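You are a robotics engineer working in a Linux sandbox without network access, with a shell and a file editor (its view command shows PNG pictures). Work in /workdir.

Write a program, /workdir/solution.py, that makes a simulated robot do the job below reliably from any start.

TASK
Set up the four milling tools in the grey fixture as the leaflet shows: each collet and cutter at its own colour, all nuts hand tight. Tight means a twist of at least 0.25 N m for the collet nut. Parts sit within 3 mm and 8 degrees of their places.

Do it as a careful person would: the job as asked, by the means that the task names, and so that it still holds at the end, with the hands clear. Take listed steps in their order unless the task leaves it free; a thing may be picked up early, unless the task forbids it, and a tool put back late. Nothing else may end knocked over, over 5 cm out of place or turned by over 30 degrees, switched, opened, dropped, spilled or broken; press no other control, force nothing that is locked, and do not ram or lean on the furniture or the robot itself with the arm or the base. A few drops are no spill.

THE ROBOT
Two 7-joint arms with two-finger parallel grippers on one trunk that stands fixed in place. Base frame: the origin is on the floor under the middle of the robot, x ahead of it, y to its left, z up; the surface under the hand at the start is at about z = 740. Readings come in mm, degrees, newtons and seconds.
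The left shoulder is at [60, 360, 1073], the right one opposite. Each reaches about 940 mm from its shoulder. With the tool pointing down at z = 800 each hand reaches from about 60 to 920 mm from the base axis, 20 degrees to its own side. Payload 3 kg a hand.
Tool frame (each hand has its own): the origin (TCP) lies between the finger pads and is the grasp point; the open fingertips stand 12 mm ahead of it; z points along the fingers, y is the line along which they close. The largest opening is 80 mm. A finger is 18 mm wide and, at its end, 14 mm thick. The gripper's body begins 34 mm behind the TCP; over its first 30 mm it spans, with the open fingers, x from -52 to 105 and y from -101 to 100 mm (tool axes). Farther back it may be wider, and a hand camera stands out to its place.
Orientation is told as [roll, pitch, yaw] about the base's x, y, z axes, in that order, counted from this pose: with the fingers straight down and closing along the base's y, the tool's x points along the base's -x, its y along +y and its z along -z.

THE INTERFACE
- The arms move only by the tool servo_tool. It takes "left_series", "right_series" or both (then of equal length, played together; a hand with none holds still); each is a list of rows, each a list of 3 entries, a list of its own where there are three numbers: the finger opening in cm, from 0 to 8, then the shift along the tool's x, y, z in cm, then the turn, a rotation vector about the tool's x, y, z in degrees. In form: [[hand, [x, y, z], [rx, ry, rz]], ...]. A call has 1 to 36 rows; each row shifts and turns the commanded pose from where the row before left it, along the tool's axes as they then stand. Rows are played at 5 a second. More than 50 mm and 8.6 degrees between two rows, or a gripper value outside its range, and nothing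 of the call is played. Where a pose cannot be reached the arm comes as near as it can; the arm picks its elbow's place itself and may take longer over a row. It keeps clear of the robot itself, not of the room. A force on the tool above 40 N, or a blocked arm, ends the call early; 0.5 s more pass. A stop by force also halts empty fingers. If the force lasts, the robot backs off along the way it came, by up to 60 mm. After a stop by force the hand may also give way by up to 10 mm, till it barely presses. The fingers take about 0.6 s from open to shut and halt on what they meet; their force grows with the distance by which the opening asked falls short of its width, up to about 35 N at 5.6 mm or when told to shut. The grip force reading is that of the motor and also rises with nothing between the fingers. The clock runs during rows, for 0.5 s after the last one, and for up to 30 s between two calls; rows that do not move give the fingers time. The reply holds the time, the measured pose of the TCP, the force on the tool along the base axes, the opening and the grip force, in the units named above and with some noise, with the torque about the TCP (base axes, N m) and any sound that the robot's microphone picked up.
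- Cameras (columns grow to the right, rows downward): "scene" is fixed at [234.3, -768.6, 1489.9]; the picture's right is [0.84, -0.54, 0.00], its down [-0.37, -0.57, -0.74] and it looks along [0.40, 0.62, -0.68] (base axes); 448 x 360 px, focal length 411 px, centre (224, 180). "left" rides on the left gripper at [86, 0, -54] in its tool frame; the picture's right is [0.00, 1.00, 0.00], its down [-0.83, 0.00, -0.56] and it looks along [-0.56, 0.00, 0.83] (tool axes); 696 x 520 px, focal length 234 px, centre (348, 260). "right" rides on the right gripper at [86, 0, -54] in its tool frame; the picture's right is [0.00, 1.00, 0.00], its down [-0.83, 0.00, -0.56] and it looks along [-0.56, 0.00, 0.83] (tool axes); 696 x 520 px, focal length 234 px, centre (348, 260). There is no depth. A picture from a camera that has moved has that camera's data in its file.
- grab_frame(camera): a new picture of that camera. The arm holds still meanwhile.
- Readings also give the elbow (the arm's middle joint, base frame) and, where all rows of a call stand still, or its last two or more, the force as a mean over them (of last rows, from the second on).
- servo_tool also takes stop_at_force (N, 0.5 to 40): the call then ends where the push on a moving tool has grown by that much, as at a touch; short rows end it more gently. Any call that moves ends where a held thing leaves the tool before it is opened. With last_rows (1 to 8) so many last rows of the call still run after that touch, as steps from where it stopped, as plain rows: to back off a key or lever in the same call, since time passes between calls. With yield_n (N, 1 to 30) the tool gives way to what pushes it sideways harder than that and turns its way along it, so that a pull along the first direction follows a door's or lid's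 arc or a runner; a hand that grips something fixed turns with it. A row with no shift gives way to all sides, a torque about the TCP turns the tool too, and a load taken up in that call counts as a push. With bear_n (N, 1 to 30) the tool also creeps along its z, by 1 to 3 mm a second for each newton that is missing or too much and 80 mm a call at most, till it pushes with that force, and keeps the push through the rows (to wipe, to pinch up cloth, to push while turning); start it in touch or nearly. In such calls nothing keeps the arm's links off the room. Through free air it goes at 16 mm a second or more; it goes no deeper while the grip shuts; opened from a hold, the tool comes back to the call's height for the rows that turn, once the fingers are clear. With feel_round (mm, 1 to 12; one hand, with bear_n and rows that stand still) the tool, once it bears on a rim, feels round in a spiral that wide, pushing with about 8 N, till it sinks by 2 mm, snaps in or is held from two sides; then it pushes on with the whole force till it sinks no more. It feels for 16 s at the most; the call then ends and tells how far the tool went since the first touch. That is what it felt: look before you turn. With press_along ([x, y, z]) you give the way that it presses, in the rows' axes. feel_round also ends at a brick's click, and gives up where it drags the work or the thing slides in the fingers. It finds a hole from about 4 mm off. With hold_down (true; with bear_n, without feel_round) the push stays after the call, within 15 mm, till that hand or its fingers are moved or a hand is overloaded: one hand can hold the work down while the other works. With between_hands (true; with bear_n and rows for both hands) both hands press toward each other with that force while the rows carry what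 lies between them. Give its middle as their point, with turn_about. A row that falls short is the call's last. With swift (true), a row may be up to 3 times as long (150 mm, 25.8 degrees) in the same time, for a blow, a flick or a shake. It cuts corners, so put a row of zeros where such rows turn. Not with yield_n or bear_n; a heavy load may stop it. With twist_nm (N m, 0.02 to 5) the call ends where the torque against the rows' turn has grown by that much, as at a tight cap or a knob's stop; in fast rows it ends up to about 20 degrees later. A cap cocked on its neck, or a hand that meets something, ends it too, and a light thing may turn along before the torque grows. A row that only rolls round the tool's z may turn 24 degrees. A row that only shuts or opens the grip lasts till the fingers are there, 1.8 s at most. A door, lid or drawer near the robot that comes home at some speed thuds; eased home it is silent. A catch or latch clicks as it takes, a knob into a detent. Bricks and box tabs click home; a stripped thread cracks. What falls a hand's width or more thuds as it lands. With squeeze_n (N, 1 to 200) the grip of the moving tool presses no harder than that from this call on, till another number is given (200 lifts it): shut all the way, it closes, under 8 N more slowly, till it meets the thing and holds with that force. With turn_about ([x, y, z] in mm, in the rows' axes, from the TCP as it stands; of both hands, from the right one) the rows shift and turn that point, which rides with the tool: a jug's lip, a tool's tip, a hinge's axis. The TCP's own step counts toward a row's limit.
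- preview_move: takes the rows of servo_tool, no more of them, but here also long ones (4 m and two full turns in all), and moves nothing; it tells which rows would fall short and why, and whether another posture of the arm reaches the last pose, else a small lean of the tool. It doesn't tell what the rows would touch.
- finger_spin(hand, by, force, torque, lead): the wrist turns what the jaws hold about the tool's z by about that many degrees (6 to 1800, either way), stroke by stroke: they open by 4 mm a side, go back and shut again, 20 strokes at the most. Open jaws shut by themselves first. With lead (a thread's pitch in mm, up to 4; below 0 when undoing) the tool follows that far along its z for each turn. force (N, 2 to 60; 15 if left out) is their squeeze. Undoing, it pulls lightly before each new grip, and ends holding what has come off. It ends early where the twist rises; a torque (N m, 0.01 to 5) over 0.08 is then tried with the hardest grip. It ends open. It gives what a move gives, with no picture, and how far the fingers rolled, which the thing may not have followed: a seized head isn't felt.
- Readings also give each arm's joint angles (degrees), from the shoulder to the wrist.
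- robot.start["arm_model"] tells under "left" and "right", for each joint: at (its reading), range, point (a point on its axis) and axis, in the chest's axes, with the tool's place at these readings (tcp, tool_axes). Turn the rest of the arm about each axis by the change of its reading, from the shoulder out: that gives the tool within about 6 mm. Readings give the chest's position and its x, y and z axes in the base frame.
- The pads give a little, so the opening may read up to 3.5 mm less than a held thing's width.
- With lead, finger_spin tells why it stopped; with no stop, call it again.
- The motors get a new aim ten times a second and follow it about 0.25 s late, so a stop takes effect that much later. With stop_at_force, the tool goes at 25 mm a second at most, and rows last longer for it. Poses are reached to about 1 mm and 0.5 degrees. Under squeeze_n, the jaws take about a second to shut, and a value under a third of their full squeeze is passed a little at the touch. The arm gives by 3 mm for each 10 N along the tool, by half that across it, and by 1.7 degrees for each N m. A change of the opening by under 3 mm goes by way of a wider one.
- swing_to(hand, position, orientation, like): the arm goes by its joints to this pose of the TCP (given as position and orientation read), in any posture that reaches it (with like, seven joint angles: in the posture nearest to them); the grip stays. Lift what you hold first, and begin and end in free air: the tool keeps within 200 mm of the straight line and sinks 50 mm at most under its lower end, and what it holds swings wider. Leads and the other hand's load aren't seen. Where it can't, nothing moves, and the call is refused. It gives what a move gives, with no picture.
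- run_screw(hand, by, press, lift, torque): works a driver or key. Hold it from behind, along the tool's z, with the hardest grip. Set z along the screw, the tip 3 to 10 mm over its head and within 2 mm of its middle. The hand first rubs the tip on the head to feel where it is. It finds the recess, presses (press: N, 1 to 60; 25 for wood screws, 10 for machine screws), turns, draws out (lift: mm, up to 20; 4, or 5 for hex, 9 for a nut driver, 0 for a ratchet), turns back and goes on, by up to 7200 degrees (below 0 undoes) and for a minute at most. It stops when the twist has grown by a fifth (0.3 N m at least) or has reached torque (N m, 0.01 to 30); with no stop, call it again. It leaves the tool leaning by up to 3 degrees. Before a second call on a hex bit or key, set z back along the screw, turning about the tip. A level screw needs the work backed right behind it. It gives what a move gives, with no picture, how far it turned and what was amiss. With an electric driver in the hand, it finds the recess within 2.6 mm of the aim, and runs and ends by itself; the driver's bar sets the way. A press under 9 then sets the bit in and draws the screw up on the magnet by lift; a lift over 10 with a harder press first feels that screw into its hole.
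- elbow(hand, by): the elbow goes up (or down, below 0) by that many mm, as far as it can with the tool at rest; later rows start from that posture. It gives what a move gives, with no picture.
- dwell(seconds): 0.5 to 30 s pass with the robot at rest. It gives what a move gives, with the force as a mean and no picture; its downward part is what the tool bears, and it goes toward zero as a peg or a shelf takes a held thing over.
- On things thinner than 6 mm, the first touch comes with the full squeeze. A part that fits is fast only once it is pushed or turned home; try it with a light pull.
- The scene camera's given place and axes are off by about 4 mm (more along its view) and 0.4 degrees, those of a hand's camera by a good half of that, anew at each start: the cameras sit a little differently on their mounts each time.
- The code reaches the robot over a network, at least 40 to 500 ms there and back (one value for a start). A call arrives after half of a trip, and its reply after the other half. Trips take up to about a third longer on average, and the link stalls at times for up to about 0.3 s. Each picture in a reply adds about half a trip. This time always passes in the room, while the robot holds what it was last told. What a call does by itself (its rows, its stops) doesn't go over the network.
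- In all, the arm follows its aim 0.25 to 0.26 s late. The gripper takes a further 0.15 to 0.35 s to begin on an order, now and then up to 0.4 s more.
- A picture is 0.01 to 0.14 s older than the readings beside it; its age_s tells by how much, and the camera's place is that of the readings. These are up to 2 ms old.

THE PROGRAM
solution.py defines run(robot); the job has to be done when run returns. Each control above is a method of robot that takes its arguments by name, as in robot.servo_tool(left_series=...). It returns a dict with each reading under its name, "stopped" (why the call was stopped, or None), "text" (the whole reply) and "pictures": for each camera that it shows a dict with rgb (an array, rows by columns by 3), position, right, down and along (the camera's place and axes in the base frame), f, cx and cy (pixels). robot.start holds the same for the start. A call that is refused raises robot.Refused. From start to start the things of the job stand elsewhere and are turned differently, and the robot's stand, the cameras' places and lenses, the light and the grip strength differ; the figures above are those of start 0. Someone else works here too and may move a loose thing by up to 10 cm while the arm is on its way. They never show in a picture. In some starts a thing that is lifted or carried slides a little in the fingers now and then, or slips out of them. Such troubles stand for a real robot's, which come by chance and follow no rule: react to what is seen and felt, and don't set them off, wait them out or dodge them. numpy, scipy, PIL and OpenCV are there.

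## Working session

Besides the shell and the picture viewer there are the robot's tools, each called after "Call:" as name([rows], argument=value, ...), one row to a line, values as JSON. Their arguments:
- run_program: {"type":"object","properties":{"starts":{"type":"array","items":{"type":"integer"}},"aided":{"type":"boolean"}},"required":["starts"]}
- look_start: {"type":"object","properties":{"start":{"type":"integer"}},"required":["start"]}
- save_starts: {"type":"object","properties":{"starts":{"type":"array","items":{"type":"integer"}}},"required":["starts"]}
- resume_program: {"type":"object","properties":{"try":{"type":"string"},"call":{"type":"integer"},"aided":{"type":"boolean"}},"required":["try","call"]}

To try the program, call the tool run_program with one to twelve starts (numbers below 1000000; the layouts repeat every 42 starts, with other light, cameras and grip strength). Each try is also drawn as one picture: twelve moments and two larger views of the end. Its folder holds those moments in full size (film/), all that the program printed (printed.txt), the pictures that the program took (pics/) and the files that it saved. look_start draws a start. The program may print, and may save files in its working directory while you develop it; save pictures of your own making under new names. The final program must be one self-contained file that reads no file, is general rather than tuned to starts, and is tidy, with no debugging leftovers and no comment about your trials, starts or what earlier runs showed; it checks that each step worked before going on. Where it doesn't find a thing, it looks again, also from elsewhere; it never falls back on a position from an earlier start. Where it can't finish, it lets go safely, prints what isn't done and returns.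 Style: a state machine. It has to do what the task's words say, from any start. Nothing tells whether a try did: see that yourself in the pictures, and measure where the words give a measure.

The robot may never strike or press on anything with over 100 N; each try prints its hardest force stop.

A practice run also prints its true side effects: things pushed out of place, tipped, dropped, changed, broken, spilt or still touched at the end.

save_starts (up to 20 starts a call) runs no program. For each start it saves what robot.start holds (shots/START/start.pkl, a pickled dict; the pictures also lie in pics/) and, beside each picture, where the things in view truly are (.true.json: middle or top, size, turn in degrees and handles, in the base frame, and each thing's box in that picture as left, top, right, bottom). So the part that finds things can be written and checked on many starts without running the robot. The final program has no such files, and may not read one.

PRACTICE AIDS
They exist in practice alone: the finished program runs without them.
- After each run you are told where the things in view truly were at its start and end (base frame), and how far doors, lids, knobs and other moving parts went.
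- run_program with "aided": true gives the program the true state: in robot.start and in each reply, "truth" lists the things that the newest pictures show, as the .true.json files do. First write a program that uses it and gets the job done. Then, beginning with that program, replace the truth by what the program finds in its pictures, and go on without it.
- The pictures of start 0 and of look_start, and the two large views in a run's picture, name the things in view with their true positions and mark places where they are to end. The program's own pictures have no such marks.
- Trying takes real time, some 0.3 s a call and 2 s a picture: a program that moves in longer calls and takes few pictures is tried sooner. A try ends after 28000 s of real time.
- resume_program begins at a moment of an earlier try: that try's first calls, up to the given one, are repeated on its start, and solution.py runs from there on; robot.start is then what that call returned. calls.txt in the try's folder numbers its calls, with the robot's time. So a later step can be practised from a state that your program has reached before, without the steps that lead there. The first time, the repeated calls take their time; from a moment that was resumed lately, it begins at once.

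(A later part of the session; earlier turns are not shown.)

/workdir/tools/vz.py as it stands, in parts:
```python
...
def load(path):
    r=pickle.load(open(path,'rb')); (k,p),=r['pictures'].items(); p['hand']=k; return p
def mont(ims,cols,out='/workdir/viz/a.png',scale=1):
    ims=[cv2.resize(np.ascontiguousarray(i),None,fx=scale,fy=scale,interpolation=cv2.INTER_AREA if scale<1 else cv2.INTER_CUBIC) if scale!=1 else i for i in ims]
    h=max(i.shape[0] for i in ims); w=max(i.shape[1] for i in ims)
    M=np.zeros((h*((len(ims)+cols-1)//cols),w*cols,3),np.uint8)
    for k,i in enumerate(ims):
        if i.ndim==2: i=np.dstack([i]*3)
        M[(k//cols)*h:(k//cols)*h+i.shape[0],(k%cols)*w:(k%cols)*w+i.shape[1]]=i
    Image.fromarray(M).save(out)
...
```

```bash
cd /workdir; ls -la . src tools runs | head -100
```

```text
.:
total 52
drwxr-xr-x  9 agent agent  4096 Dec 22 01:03 .
drwxr-xr-x 22 root  root   4096 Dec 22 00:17 ..
drwxr-xr-x  2 agent agent  4096 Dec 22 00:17 pics
drwxr-xr-x 21 agent agent  4096 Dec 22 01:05 runs
drwxr-xr-x 47 agent agent  4096 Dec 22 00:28 shots
-rw-r--r--  1 agent agent 11268 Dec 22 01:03 solution.py
drwxr-xr-x  2 agent agent  4096 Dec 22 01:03 src
drwxr-xr-x  3 agent agent  4096 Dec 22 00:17 start0
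drwxr-xr-x  2 agent agent  4096 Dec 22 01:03 tools
drwxr-xr-x  2 agent agent  4096 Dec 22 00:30 viz

runs:
total 84
drwxr-xr-x 21 agent agent 4096 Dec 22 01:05 .
drwxr-xr-x  9 agent agent 4096 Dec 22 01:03 ..
drwxr-xr-x  3 agent agent 4096 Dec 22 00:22 002_start1
drwxr-xr-x  4 agent agent 4096 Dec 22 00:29 005_start0
drwxr-xr-x  4 agent agent 4096 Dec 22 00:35 006_start0
drwxr-xr-x  4 agent agent 4096 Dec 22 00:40 007_start0
drwxr-xr-x  4 agent agent 4096 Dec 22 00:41 008_start0
drwxr-xr-x  4 agent agent 4096 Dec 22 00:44 009_start0
drwxr-xr-x  4 agent agent 4096 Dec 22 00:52 010_start0
drwxr-xr-x  4 agent agent 4096 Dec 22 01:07 011_start1
drwxr-xr-x  4 agent agent 4096 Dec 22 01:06 011_start12
drwxr-xr-x  4 agent agent 4096 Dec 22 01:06 011_start13
drwxr-xr-x  4 agent agent 4096 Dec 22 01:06 011_start15
drwxr-xr-x  4 agent agent 4096 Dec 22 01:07 011_start18
drwxr-xr-x  4 agent agent 4096 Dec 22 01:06 011_start2
drwxr-xr-x  4 agent agent 4096 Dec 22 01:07 011_start24
drwxr-xr-x  4 agent agent 4096 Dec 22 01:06 011_start32
drwxr-xr-x  4 agent agent 4096 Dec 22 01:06 011_start35
drwxr-xr-x  4 agent agent 4096 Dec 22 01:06 011_start38
drwxr-xr-x  4 agent agent 4096 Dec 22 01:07 011_start4
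drwxr-xr-x  4 agent agent 4096 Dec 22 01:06 011_start41

src:
total 20
drwxr-xr-x 2 agent agent 4096 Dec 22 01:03 .
drwxr-xr-x 9 agent agent 4096 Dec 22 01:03 ..
-rw-r--r-- 1 agent agent 2064 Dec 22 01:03 a_base.py
-rw-r--r-- 1 agent agent 7447 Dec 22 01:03 c_arm.py

tools:
total 52
drwxr-xr-x 2 agent agent 4096 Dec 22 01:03 .
drwxr-xr-x 9 agent agent 4096 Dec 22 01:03 ..
-rw-r--r-- 1 agent agent  845 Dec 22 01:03 dev.py
-rw-r--r-- 1 agent agent 3639 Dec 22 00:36 ef.py
-rw-r--r-- 1 agent agent  741 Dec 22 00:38 kin.py
-rw-r--r-- 1 agent agent 2675 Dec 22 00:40 lib0.py
-rw-r--r-- 1 agent agent  469 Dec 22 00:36 m1.pkl
-rw-r--r-- 1 agent agent 2068 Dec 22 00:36 m1.py
-rw-r--r-- 1 agent agent  567 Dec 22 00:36 m2.pkl
-rw-r--r-- 1 agent agent  810 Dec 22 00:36 m2.py
-rw-r--r-- 1 agent agent  893 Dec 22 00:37 m3.py
-rw-r--r-- 1 agent agent  380 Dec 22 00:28 truth.py
-rw-r--r-- 1 agent agent 1958 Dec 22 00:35 vz.py
```

```bash
cd /workdir; cat src/a_base.py; cat src/c_arm.py
```

```text
"""Sets up four milling tools in the fixture: holders, collets, cutters, then nuts.

Lengths are in mm and angles in degrees, in the robot's base frame unless said otherwise.
"""
from collections import Counter
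from dataclasses import dataclass, field, replace
from enum import Enum, auto
from itertools import product

import cv2
import numpy as np
from scipy import ndimage
from scipy.spatial.transform import Rotation

# ---------------------------------------------------------------- geometry

TABLE = 740.0
UP = np.array([0.0, 0.0, 1.0])
FINGERS_DOWN = np.diag([-1.0, 1.0, -1.0])


class Setback(Exception):
    """A step did not work out; the state machine looks again and carries on."""


def unit(v):
    v = np.asarray(v, float)
    return v / np.maximum(np.linalg.norm(v, axis=-1, keepdims=True), 1e-9)


def turned(vector):
    """The rotation matrix of a rotation vector."""
    return Rotation.from_rotvec(vector, degrees=True).as_matrix()


def turn_between(a, b):
    """The rotation vector that leads from axes a to axes b."""
    return Rotation.from_matrix(b @ np.swapaxes(a, -1, -2)).as_rotvec(degrees=True)


def angle_between(a, b):
    return np.degrees(np.arccos(np.clip(np.sum(a * b, axis=-1), -1, 1)))


def heading(yaw, rise=0.0):
    yaw, rise = np.radians(yaw), np.radians(rise)
    return np.array([np.cos(yaw) * np.cos(rise), np.sin(yaw) * np.cos(rise), np.sin(rise)])


def axes_along(axis):
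    """Axes whose z is the given direction."""
    x = unit(np.cross([0, 1, 0] if abs(axis[2]) > 0.7 else UP, axis))
    return np.stack([x, np.cross(axis, x), axis], axis=1)


def tool_axes(yaw, lean=0.0):
    """The tool pointing down, leant about its closing line (camera up above 0), then turned."""
    angles = np.stack(np.broadcast_arrays(yaw, lean), axis=-1)
    return Rotation.from_euler("ZY", angles, degrees=True).as_matrix() @ FINGERS_DOWN


def grid(*ranges):
    """All combinations of the given values, one a row."""
    return np.stack(np.meshgrid(*ranges, indexing="ij"), axis=-1).reshape(-1, len(ranges)).astype(float)


# ---------------------------------------------------------------- arms

class Linkage:
    """The kinematics of one arm, for many postures at a time."""

    REST = np.array([0.0, 20.0, 0.0, 100.0, 0.0, 60.0, -45.0])
    STIFFNESS = np.array([0.1, 0.1, 1.0, 0.0, 0.4, 0.1, 0.05])
    STRAIGHT_ELBOW = 35.0
    LEVER = 300.0

    def __init__(self, model, chest):
        self.zero = np.array(model["at"])
        self.low, self.high = (np.array(model["range"]) + [7, -7]).T
        self.low[3] = self.STRAIGHT_ELBOW
        self.points = np.array(model["point"]) + chest
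        self.lines = unit(model["axis"])
        self.tcp = np.array(model["tcp"]) + chest
        self.axes = Rotation.from_matrix(np.array(model["tool_axes"]).T).as_matrix()

    def forward(self, q):
        """The TCP, the tool's axes, and each joint's point and direction."""
        angle = np.radians(q - self.zero)[:, :, None, None]
        turn, shift = np.tile(np.eye(3), (len(q), 1, 1)), np.zeros((len(q), 3))
        points, lines = [], []
        for j, (point, line) in enumerate(zip(self.points, self.lines)):
            points.append(turn @ point + shift)
            lines.append(turn @ line)
            k = np.cross(np.eye(3), line)
            turn = turn @ (np.eye(3) + np.sin(angle[:, j]) * k + (1 - np.cos(angle[:, j])) * (k @ k))
            shift = points[-1] - turn @ point
        return turn @ self.tcp + shift, turn @ self.axes, np.stack(points, 1), np.stack(lines, 1)

    def solve(self, place, axes, q, rounds, relax=0):
        """Postures for the poses, starting from q, and which of them get there."""
        for i in range(rounds):
            tcp, now, points, lines = self.forward(q)
            error = np.hstack([(place - tcp) / self.LEVER, np.radians(turn_between(now, axes))])
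            jac = np.concatenate([np.cross(lines, tcp[:, None] - points) / self.LEVER, lines], axis=2)
            pull = np.radians(self.REST - q) * self.STIFFNESS * (0.3 if i < relax else 0.0)
            step = pull
            for _ in range(2):
                wanted = error - np.einsum("nji,nj->ni", jac, pull)
                gram = np.einsum("nji,njk->nik", jac, jac) + 1e-3 * np.eye(6)
                step = pull + (jac @ np.linalg.solve(gram, wanted[..., None]))[..., 0]
                stuck = ((q <= self.low) & (step < 0)) | ((q >= self.high) & (step > 0))
                jac, pull = jac * ~stuck[..., None], pull * ~stuck
            step = np.degrees(step)
            step /= np.maximum(1, np.abs(step).max(axis=1, keepdims=True) / 25)
            q = np.clip(q + step, self.low, self.high)
        tcp, now = self.forward(q)[:2]
        near = np.linalg.norm(place - tcp, axis=1) < 0.7
        return q, near & (np.linalg.norm(turn_between(now, axes), axis=1) < 0.3)

    def postures(self, place, axes):
        """An easy posture for each pose, and which of the poses can be reached."""
        seeds = np.tile(self.REST, (len(place), 1))
        reach = place - self.points[0]
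        seeds[:, 0] = np.degrees(np.arctan2(reach[:, 1], reach[:, 0])) * np.sign(self.lines[0, 2])
        best, gap = seeds.copy(), np.full(len(place), np.inf)
        for roll in np.linspace(self.low[6], self.high[6], 9):
            seeds[:, 6] = roll
            off = np.linalg.norm(turn_between(self.forward(seeds)[1], axes), axis=1)
            best[off < gap], gap = seeds[off < gap], np.minimum(off, gap)
        return self.solve(place, axes, best, 26, relax=16)

    def strain(self, q):
        """How awkward postures are: near the joints' ends, or with the elbow swung out."""
        room = np.minimum(q - self.low, self.high - q)
        return (np.maximum(0, 1 - room / 20) ** 2).sum(axis=1) * 2 + (q[:, 2] / 50) ** 2


class Arm:
    """One arm with its gripper and camera."""

    PARK = np.array([-45.0, -10.0, 0.0, 125.0, 0.0, 65.0, -45.0])

    def __init__(self, robot, side):
        self.robot, self.side = robot, side
        self.reply = robot.start
        self.linkage = Linkage(robot.start["arm_model"][side], np.array(robot.start["chest position"]))
        self.opening = min(80.0, self.reading("gripper_width"))
        self.mount_error = np.zeros(6)

    def reading(self, name):
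        return np.array(self.reply[f"{self.side}_{name}"], float)

    @property
    def place(self):
        return self.reading("position")

    @property
    def axes(self):
        return Rotation.from_euler("xyz", self.reading("orientation"), degrees=True).as_matrix() @ FINGERS_DOWN

    @property
    def posture(self):
        return self.reading("joint angles")

    @property
    def width(self):
        return float(self.reading("gripper_width"))

    def call(self, control, **arguments):
        """Use one of the robot's controls; returns why it was stopped, if it was."""
        try:
            self.reply = getattr(self.robot, control)(**arguments)
        except self.robot.Refused as refusal:
            raise Setback(f"{control} was refused: {refusal}") from refusal
        return self.reply["stopped"]

    def play(self, steps, **options):
        """Play (shift, turn) steps along the tool's axes."""
        rows = [[float(self.opening) / 10, [float(v) / 10 for v in shift], [float(v) for v in turn]]
                for shift, turn in steps]
        for i in range(0, len(rows), 36):
            stopped = self.call("servo_tool", **{f"{self.side}_series": rows[i:i + 36]}, **options)
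            if stopped:
                return stopped
        return None

    def hold_still(self, rows=1, **options):
        return self.play([(np.zeros(3), np.zeros(3))] * rows, **options)

    def set_fingers(self, opening, **options):
        self.opening = min(80.0, opening)
        return self.hold_still(**options)

    def glide(self, place, axes=None, step=40.0, **options):
        """Move the tool along a straight line, by so many mm a row."""
        start = self.axes
        shift = place - self.place
        turn = np.zeros(3) if axes is None else start.T @ turn_between(start, axes)
        n = int(max(1, np.ceil(np.linalg.norm(shift) / step), np.ceil(np.linalg.norm(turn) / 8)))
        return self.play([((start @ turned(turn * i / n)).T @ shift / n, turn / n) for i in range(n)], **options)

    def settle(self, place, axes, within=0.5):
        """Take out what is left of the error after a move."""
        for _ in range(3):
            if np.linalg.norm(place - self.place) < within and np.linalg.norm(turn_between(self.axes, axes)) < 0.6:
                return
            self.glide(place, axes, step=10)

    def swing(self, q):
        """Go to a posture by the joints, in legs short enough to keep near the straight way."""
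        start = self.posture
        legs = int(np.ceil(np.abs((q - start) * [1, 1, 1, 1, 1, 1, 0.4]).max() / 60))
        for i in range(1, legs + 1):
            via = start + (q - start) * i / legs
            place, axes = (v[0] for v in self.linkage.forward(via[None])[:2])
            angles = Rotation.from_matrix(axes @ FINGERS_DOWN).as_euler("xyz", degrees=True)
            stopped = self.call("swing_to", hand=self.side, position=place.tolist(),
                                orientation=angles.tolist(), like=via.tolist())
            if stopped:
                raise Setback(f"a swing was stopped: {stopped}")

    def shoot(self):
        self.hold_still()
        return Shot(self, self.robot.grab_frame(camera=self.side)["pictures"][self.side])
```

```bash
cd /workdir; cat tools/dev.py tools/truth.py tools/vz.py tools/ef.py tools/m1.py; cat solution.py | tail -60
```

```text
# ---- dev shim
import pickle as _pk
class _Log:
    def __init__(s,r):
        s._r=r; s.start=r.start; s.Refused=r.Refused; s.f=open('log.pkl','wb'); s.truth=r.start.get('truth'); s.n=0; s.last=r.start
        s._w('start',{},r.start)
    def _w(s,name,k,rep):
        rep=dict(rep)
        if 'pictures' in rep: rep['pictures']={c:{**p,'rgb':cv2.imencode('.png',p['rgb'])[1]} for c,p in rep['pictures'].items()}
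        _pk.dump((name,k,rep),s.f); s.f.flush()
    def __getattr__(s,name):
        def f(**k):
            try: rep=getattr(s._r,name)(**k)
            except s.Refused as e:
                s._w(name,k,{'refused':str(e)}); raise
            s.n+=1; s._w(name,k,rep); s.truth=rep.get('truth',s.truth)
            if 't' in rep: s.last=rep
            return rep
        return f
_run=run
def run(robot):
    _run(_Log(robot))
import json,pickle,numpy as np
def things(s):
    out=[]
    for c in ('scene','right','left'):
        for t in json.load(open(f'/workdir/shots/{s}/pics/000_{c}.true.json'))['things']:
            if not any(o['name']==t['name'] and o['centre']==t['centre'] for o in out): out.append(t)
    return out
def start(s): return pickle.load(open(f'/workdir/shots/{s}/start.pkl','rb'))
import numpy as np, pickle, cv2
from PIL import Image
def load(path):
    r=pickle.load(open(path,'rb')); (k,p),=r['pictures'].items(); p['hand']=k; return p
def mont(ims,cols,out='/workdir/viz/a.png',scale=1):
    ims=[cv2.resize(np.ascontiguousarray(i),None,fx=scale,fy=scale,interpolation=cv2.INTER_AREA if scale<1 else cv2.INTER_CUBIC) if scale!=1 else i for i in ims]
    h=max(i.shape[0] for i in ims); w=max(i.shape[1] for i in ims)
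    M=np.zeros((h*((len(ims)+cols-1)//cols),w*cols,3),np.uint8)
    for k,i in enumerate(ims):
        if i.ndim==2: i=np.dstack([i]*3)
        M[(k//cols)*h:(k//cols)*h+i.shape[0],(k%cols)*w:(k%cols)*w+i.shape[1]]=i
    Image.fromarray(M).save(out)
def axes(p): return np.array([p['right'],p['down'],p['along']])
def proj(p,X):
    c=(np.asarray(X,float)-p['position'])@axes(p).T
    return np.stack([p['cx']+p['f']*c[...,0]/c[...,2],p['cy']+p['f']*c[...,1]/c[...,2]],-1)
def ray(p,uv):
    d=np.array([(uv[0]-p['cx'])/p['f'],(uv[1]-p['cy'])/p['f'],1])@axes(p); return d/np.linalg.norm(d)
def tri(obs):
    A=np.zeros((3,3)); b=np.zeros(3)
    for p,uv in obs:
        d=ray(p,uv); M=np.eye(3)-np.outer(d,d); A+=M; b+=M@p['position']
    return np.linalg.solve(A,b)
def plane(p,o,u,v,us,vs):
    X=np.asarray(o,float)+us[None,:,None]*np.asarray(u,float)+vs[:,None,None]*np.asarray(v,float)
    m=(proj(p,X)-.5).astype(np.float32)
    return cv2.remap(p['rgb'],m[...,0],m[...,1],cv2.INTER_CUBIC)
def grid(a,us,vs,step=10):
    a=a.copy()
    for k in range(int(np.ceil(min(us)/step)),int(max(us)//step)+1):
        i=int(np.argmin(abs(us-k*step))); a[::4,i]=(255,255,0) if k%5==0 else (0,200,255)
        if k%5==0: cv2.putText(a,str(k*step),(i+2,12),0,.45,(255,255,0),1)
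    for k in range(int(np.ceil(min(vs)/step)),int(max(vs)//step)+1):
        i=int(np.argmin(abs(vs-k*step))); a[i,::4]=(255,255,0) if k%5==0 else (0,200,255)
        if k%5==0: cv2.putText(a,str(k*step),(2,i-2),0,.45,(255,255,0),1)
    return a
import numpy as np, cv2
from scipy.spatial.transform import Rotation as Rot
from vz import *
def campose(p,d):
    A=axes(p); return p['position']+d[:3]@A, Rot.from_rotvec(np.radians(d[3:6])).as_matrix().T@A
def project(p,d,X):
    c,A=campose(p,d); q=(X-c)@A.T; z=np.maximum(q[...,2],1)
    f=p['f']*(1+(d[6]/100 if len(d)>6 else 0))
    return np.stack([p['cx']-.5+f*q[...,0]/z,p['cy']-.5+f*q[...,1]/z],-1)
SELF=np.zeros((520,696),np.uint8)
for s in (1,-1):
    cv2.fillPoly(SELF,[np.array([[348+s*x,y] for x,y in [(85,315),(140,315),(165,355),(235,405),(285,460),(140,460),(135,420),(85,395)]])],1)
SELF[450:]=1
def find(p,uv,n,k):
    ts=np.arange(-k-1,k+1.01,.5); t=np.stack([-n[:,1],n[:,0]],1)
    img=p.setdefault('fl',p['rgb'].astype(np.float32))
    prof=0
    for o in (-1,0,1):
        m=(uv[:,None]+o*t[:,None]+ts[None,:,None]*n[:,None]).astype(np.float32)
        prof=prof+cv2.remap(img,m[...,0],m[...,1],cv2.INTER_CUBIC)/3
    g=np.linalg.norm(prof[:,2:]-prof[:,:-2],axis=2); ts=ts[1:-1]
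    pk=np.zeros_like(g); pk[:,1:-1]=np.where((g[:,1:-1]>=g[:,2:])&(g[:,1:-1]>g[:,:-2]),g[:,1:-1],0)
    sc=np.sqrt(pk)*np.exp(-.5*(ts/k)**2); j=np.clip(sc.argmax(1),1,len(ts)-2); i=np.arange(len(j))
    a,b,c=g[i,j-1],g[i,j],g[i,j+1]
    off=ts[j]+.25*(a-c)/np.minimum(a-2*b+c,-1e-6)
    w=np.clip((pk[i,j]-3)/10,0,1)
    return np.where(w>0,off,0),w
def fit(model,x0,shots,cam,ks=(8,6,4,3,2,2,2),free=None,fitcam=False,verbose=False):
    """model(x,eye)->P,T,vis"""
    x=np.array(x0,float); free=list(range(len(x))) if free is None else free
    hands=sorted(cam); nc=len(cam[hands[0]])
    for k in ks:
        J=[];r=[];W=[]
        for p in shots:
            d=cam[p['hand']]; eye=campose(p,d)[0]
            P,T,vis=model(x,eye); uv=project(p,d,P)
            vis=vis&(uv[:,0]>k+2)&(uv[:,0]<693-k)&(uv[:,1]>k+2)&(uv[:,1]<517-k)
            vis[vis]=SELF[uv[vis,1].astype(int),uv[vis,0].astype(int)]==0
            if vis.sum()<5: continue
            uv=uv[vis]; t=project(p,d,P[vis]+.05*T[vis])-uv; t/=np.linalg.norm(t,axis=1)[:,None]+1e-12
            n=np.stack([t[:,1],-t[:,0]],1); off,w=find(p,uv,n,k)
            j=np.zeros((len(uv),len(free)+nc*len(hands)))
            for a,i in enumerate(free):
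                y=x.copy(); y[i]+=.01; j[:,a]=((project(p,d,model(y,eye)[0][vis])-uv)*n).sum(1)/.01
            if fitcam:
                for i in range(nc):
                    e=d.copy(); e[i]+=.01; j[:,len(free)+nc*hands.index(p['hand'])+i]=((project(p,e,P[vis])-uv)*n).sum(1)/.01
            J.append(j); r.append(off); W.append(w)
        J=np.vstack(J); r=np.concatenate(r); W=np.concatenate(W); dx=np.zeros(J.shape[1])
        for it in range(5):
            w=W/(1+((r-J@dx)/(k/5 if it>1 else k/2))**2)
            dx=np.linalg.solve(J.T@(J*w[:,None])+np.eye(len(dx))*.5,J.T@(w*r))
        x[free]+=dx[:len(free)]
        if fitcam:
            for a,h in enumerate(hands): cam[h]=cam[h]+dx[len(free)+nc*a:len(free)+nc*a+nc]
        if verbose: print(k,len(r),'med',np.median(abs((r-J@dx)[W>.3])).round(3))
    return x
def draw(p,d,P,col=(255,0,255),scale=1,img=None):
    img=cv2.resize(p['rgb'],None,fx=scale,fy=scale,interpolation=cv2.INTER_CUBIC) if img is None else img
    for u,v in (project(p,d,P)+.5)*scale-.5:
        if 0<=u<img.shape[1]-1 and 0<=v<img.shape[0]-1: img[int(round(v)),int(round(u))]=col
    return img
def seg(a,b,n):
    a=np.array(a,float);b=np.array(b,float); s=(np.arange(n)+.5)/n
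    return a+s[:,None]*(b-a),np.tile((b-a)/np.linalg.norm(b-a),(n,1))
def circ(c,r,an):
    return np.array(c,float)+r*np.stack([np.cos(an),np.sin(an),0*an],1),np.stack([-np.sin(an),np.cos(an),0*an],1)
from ef import *
P={k:load(f'../runs/006_start0/c{k:02d}.pkl') for k in range(26)}
names='x y yaw pitch Ro Ri ztop zpl lx lw lh front half back keyz keyw keyi keyo'.split()
x0=[680,-124,0,90,30,17,820,752,-45,60,20,-60,188,40,829,15,17.5,29.5]
def model(x,eye):
    X,Y,yaw,pitch,Ro,Ri,zt,zp,lx,lw,lh,front,half,back,kz,kw,ki,ko=x
    R=Rot.from_euler('z',yaw,degrees=True).as_matrix(); o=np.array([X,Y,0]); e=R.T@(eye-o)
    L=[];an=np.radians(np.r_[-50:51:5,130:231:5])
    for i in range(4):
        y=(i-1.5)*pitch
        L+=[circ([0,y,zt],Ro,an),circ([0,y,zt],Ri,an)]
        for s in(-1,1):
            L+=[seg([lx+s*lh/2,y-lw/2,zp],[lx+s*lh/2,y+lw/2,zp],14),seg([lx-lh/2,y+s*lw/2,zp],[lx+lh/2,y+s*lw/2,zp],6)]
            for t in(-1,1): L+=[seg([t*kw/2,y+s*ki,kz],[t*kw/2,y+s*ko,kz],4)]
            L+=[seg([-kw/2,y+s*ki,kz],[kw/2,y+s*ki,kz],4),seg([-kw/2,y+s*ko,kz],[kw/2,y+s*ko,kz],4)]
    L+=[seg([front,-half,zp],[front,half,zp],40),seg([back,-half,zp],[back,half,zp],40)]+[seg([front,s*half,zp],[back,s*half,zp],14) for s in(-1,1)]
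    Q=np.vstack([l[0] for l in L]);T=np.vstack([l[1] for l in L]); vis=np.ones(len(Q),bool)
    for i in range(4):
        for s in np.linspace(.02,.8,30):
            q=Q+(e-Q)*s; vis&=~((np.hypot(q[:,0],q[:,1]-(i-1.5)*pitch)<Ro)&(q[:,2]<zt-.5))
    return Q@R.T+o,T@R.T,vis
if __name__=='__main__':
  cam={'left':np.zeros(6),'right':np.zeros(6)}
  sh=[P[k] for k in (0,1,2,3,4,5,6,7,8,9,10,15,18,19,20)]
  x=fit(model,x0,sh,cam,free=[0,1,2,6,7],fitcam=True,ks=(10,8,6))
  x=fit(model,x,sh,cam,fitcam=True,verbose=True,ks=(8,6,4,3,2,2,2))
  print(dict(zip(names,x.round(2).tolist()))); print({k:v.round(2) for k,v in cam.items()})
  pickle.dump((x,cam),open('m1.pkl','wb'))
  cam={k:np.r_[v,0] for k,v in cam.items()}
  x2=fit(model,x,sh,cam,fitcam=True,verbose=True,ks=(2,2,2)); print(x2.round(2),{k:v.round(2) for k,v in cam.items()})
  ims=[]
  for k in (2,6):
    p=P[k];d=cam[p['hand']];Q,T,v=model(x2,campose(p,d)[0]); ims.append(draw(p,d,Q[v],scale=2)[(260 if k==2 else 100):(760 if k==2 else 600)])
  mont(ims,1)
                return
            self.glide(place, axes, step=10)

    def swing(self, q):
        """Go to a posture by the joints, in legs short enough to keep near the straight way."""
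        start = self.posture
        legs = int(np.ceil(np.abs((q - start) * [1, 1, 1, 1, 1, 1, 0.4]).max() / 60))
        for i in range(1, legs + 1):
            via = start + (q - start) * i / legs
            place, axes = (v[0] for v in self.linkage.forward(via[None])[:2])
            angles = Rotation.from_matrix(axes @ FINGERS_DOWN).as_euler("xyz", degrees=True)
            stopped = self.call("swing_to", hand=self.side, position=place.tolist(),
                                orientation=angles.tolist(), like=via.tolist())
            if stopped:
                raise Setback(f"a swing was stopped: {stopped}")

    def shoot(self):
        self.hold_still()
        return Shot(self, self.robot.grab_frame(camera=self.side)["pictures"][self.side])


class Shot:
    def __init__(s,arm,p): pass
def run(robot):
    arms={s:Arm(robot,s) for s in ('left','right')}
    def view(a,x,y,z,yaw,lean):
        q,ok=a.linkage.postures(np.array([[x,y,z]],float),tool_axes([yaw],[lean]))
        if not ok[0]: print('unreachable',a.side,x,y,z,yaw,lean); return
        a.swing(q[0]); a.shoot()
        e=np.abs(a.posture-q[0]).max()
        if e>3: print('posture differs',a.side,x,y,yaw,q[0].round(),a.posture)
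    L,Rr=arms['left'],arms['right']
    Rr.swing(Arm.PARK)
    for v in [(550,340,1000,0,15),(790,340,1000,0,0),(790,110,1000,0,0),(550,110,1000,0,15),(680,20,960,70,10),(680,20,960,-70,10),(720,20,960,180,10)]: view(L,*v)
    L.swing(Arm.PARK)
    for v in [(720,-200,960,180,10),(680,-200,960,70,10),(680,-200,960,-70,10),(550,-120,1000,0,15),(790,-120,1000,0,0),(790,-350,1000,0,0),(790,-580,1000,0,0),(550,-580,1000,0,15),(550,-350,1000,0,15)]: view(Rr,*v)


# ---- dev shim
import pickle as _pk
class _Log:
    def __init__(s,r):
        s._r=r; s.start=r.start; s.Refused=r.Refused; s.f=open('log.pkl','wb'); s.truth=r.start.get('truth'); s.n=0; s.last=r.start
        s._w('start',{},r.start)
    def _w(s,name,k,rep):
        rep=dict(rep)
        if 'pictures' in rep: rep['pictures']={c:{**p,'rgb':cv2.imencode('.png',p['rgb'])[1]} for c,p in rep['pictures'].items()}
        _pk.dump((name,k,rep),s.f); s.f.flush()
    def __getattr__(s,name):
        def f(**k):
            try: rep=getattr(s._r,name)(**k)
            except s.Refused as e:
                s._w(name,k,{'refused':str(e)}); raise
            s.n+=1; s._w(name,k,rep); s.truth=rep.get('truth',s.truth)
            if 't' in rep: s.last=rep
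            return rep
        return f
_run=run
def run(robot):
    _run(_Log(robot))
```

```bash
cd /workdir; cat > tools/lg.py <<'E'
import pickle,cv2,numpy as np
def log(path):
    out=[]
    with open(path if path.endswith('.pkl') else path+'/log.pkl','rb') as f:
        while True:
            try: n,k,r=pickle.load(f)
            except EOFError: break
            for p in r.get('pictures',{}).values(): p['rgb']=cv2.imdecode(p['rgb'],1)
            out.append((n,k,r))
    return out
def pics(L): 
    return [dict(p,hand=c) for n,k,r in L if n=='grab_frame' for c,p in r['pictures'].items()]
def truth(L):
    out=[]
    for n,k,r in L:
        for t in r.get('truth',[]) or []:
            if not any(o['name']==t['name'] and np.linalg.norm(np.subtract(o['centre'],t['centre']))<3 for o in out): out.append(t)
    return out
E
cd tools; python -c "
from lg import *; from vz import mont
L=log('../runs/011_start12'); P=pics(L); print(len(P),P[0].keys())
mont([p['rgb'] for p in P],4,scale=.6)
for t in truth(L): print(t)
"
```

```text
16 dict_keys(['position', 'right', 'down', 'along', 'f', 'cx', 'cy', 'age_s', 'rgb', 'hand'])
{'name': 'tool holder', 'centre': [428.0, 190.0, 763.0], 'size': [46.0, 49.0, 116.0], 'yaw': -51.0, 'tilt': 90, 'foot_top_z': [740.0, 786.0]}
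{'name': 'red collet', 'centre': [670.0, -400.0, 763.0], 'size': [24.0, 23.0, 34.0], 'yaw': -160.0, 'tilt': 0, 'foot_top_z': [746.0, 780.0]}
{'name': 'ball nose cutter', 'centre': [634.0, -477.0, 779.0], 'size': [12.0, 12.0, 66.0], 'yaw': -160.0, 'tilt': 0, 'foot_top_z': [746.0, 812.0]}
{'name': 'tool holder', 'centre': [827.0, 244.0, 763.0], 'size': [46.0, 49.0, 116.0], 'yaw': -114.0, 'tilt': 90, 'foot_top_z': [740.0, 786.0]}
{'name': 'yellow collet', 'centre': [605.0, -273.0, 757.0], 'size': [24.0, 23.0, 34.0], 'yaw': 150.0, 'tilt': 0, 'foot_top_z': [740.0, 774.0]}
{'name': 'taper cutter', 'centre': [747.0, -436.0, 781.0], 'size': [14.0, 14.0, 71.0], 'yaw': -160.0, 'tilt': 0, 'foot_top_z': [746.0, 817.0]}
{'name': 'tool holder', 'centre': [698.0, 319.0, 804.0], 'size': [46.0, 49.0, 116.0], 'yaw': 0.0, 'tilt': 0, 'foot_top_z': [746.0, 862.0]}
{'name': 'green collet', 'centre': [735.0, -256.0, 757.0], 'size': [24.0, 23.0, 34.0], 'yaw': -146.0, 'tilt': 0, 'foot_top_z': [740.0, 774.0]}
{'name': 'end cutter', 'centre': [578.0, -498.0, 781.0], 'size': [12.0, 12.0, 70.0], 'yaw': -160.0, 'tilt': 0, 'foot_top_z': [746.0, 816.0]}
{'name': 'tool holder', 'centre': [586.0, 150.0, 763.0], 'size': [46.0, 49.0, 116.0], 'yaw': -108.0, 'tilt': 81, 'foot_top_z': [723.0, 803.0]}
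{'name': 'blue collet', 'centre': [555.0, -238.0, 757.0], 'size': [24.0, 23.0, 34.0], 'yaw': -164.0, 'tilt': 0, 'foot_top_z': [740.0, 774.0]}
{'name': 'roughing cutter', 'centre': [691.0, -456.0, 780.0], 'size': [16.0, 16.0, 68.0], 'yaw': -160.0, 'tilt': 0, 'foot_top_z': [746.0, 814.0]}
{'name': 'collet nut', 'centre': [792.0, 49.0, 752.0], 'size': [42.0, 42.0, 25.0], 'yaw': 52.0, 'tilt': 0, 'foot_top_z': [740.0, 765.0]}
{'name': 'collet nut', 'centre': [752.0, -29.0, 752.0], 'size': [42.0, 42.0, 25.0], 'yaw': -170.0, 'tilt': 0, 'foot_top_z': [740.0, 765.0]}
{'name': 'collet nut', 'centre': [769.0, -110.0, 752.0], 'size': [42.0, 42.0, 25.0], 'yaw': 59.0, 'tilt': 0, 'foot_top_z': [740.0, 765.0]}
{'name': 'collet nut', 'centre': [760.0, -194.0, 752.0], 'size': [42.0, 42.0, 25.0], 'yaw': 149.0, 'tilt': 0, 'foot_top_z': [740.0, 765.0]}
```

View /workdir/viz/a.png

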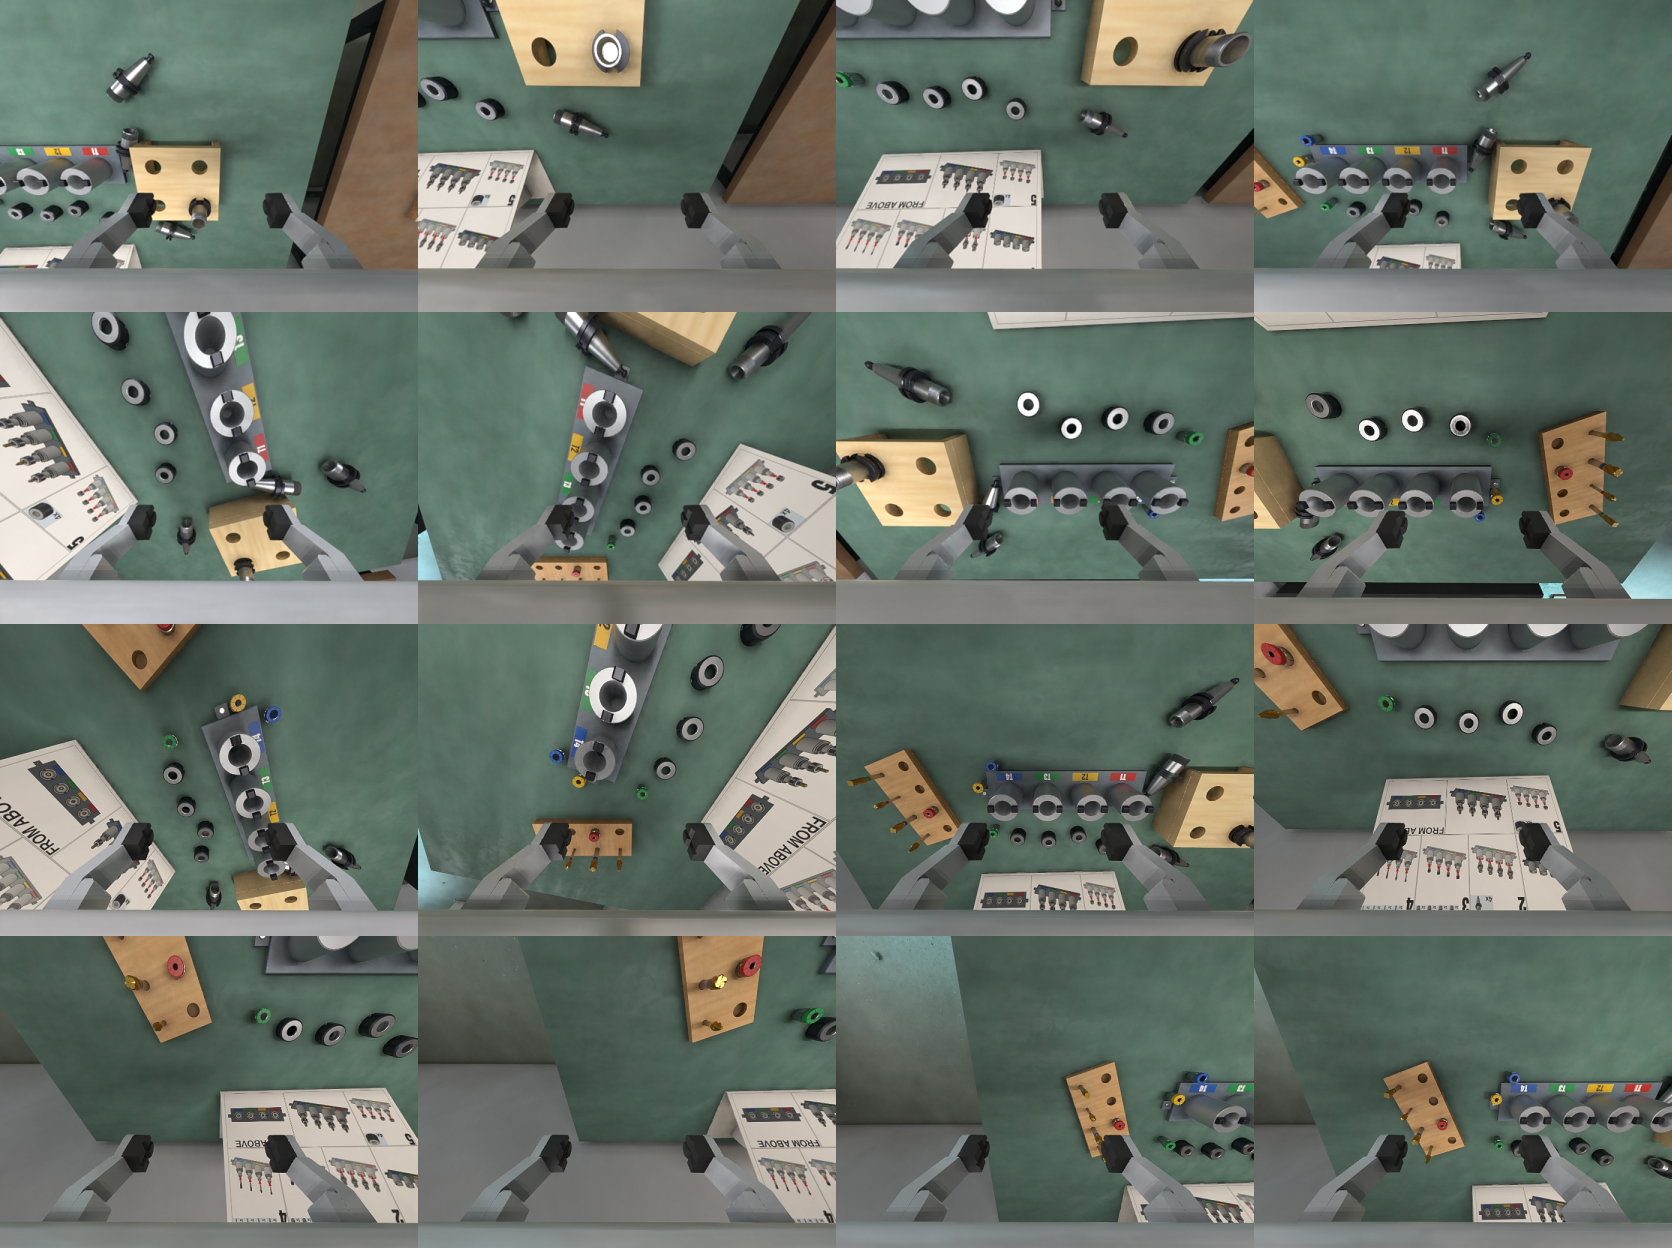

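```bash
cd /workdir/tools; python -c "
from lg import *; from vz import mont
ims=[]
for s in (1,2,4,13,15,18,24,32,35,38,41):
    P=pics(log(f'../runs/011_start{s}')); ims+=[P[3]['rgb'][:450],P[15]['rgb'][:450]]
mont(ims,4,scale=.62)
"
```

```text
(no output)
```

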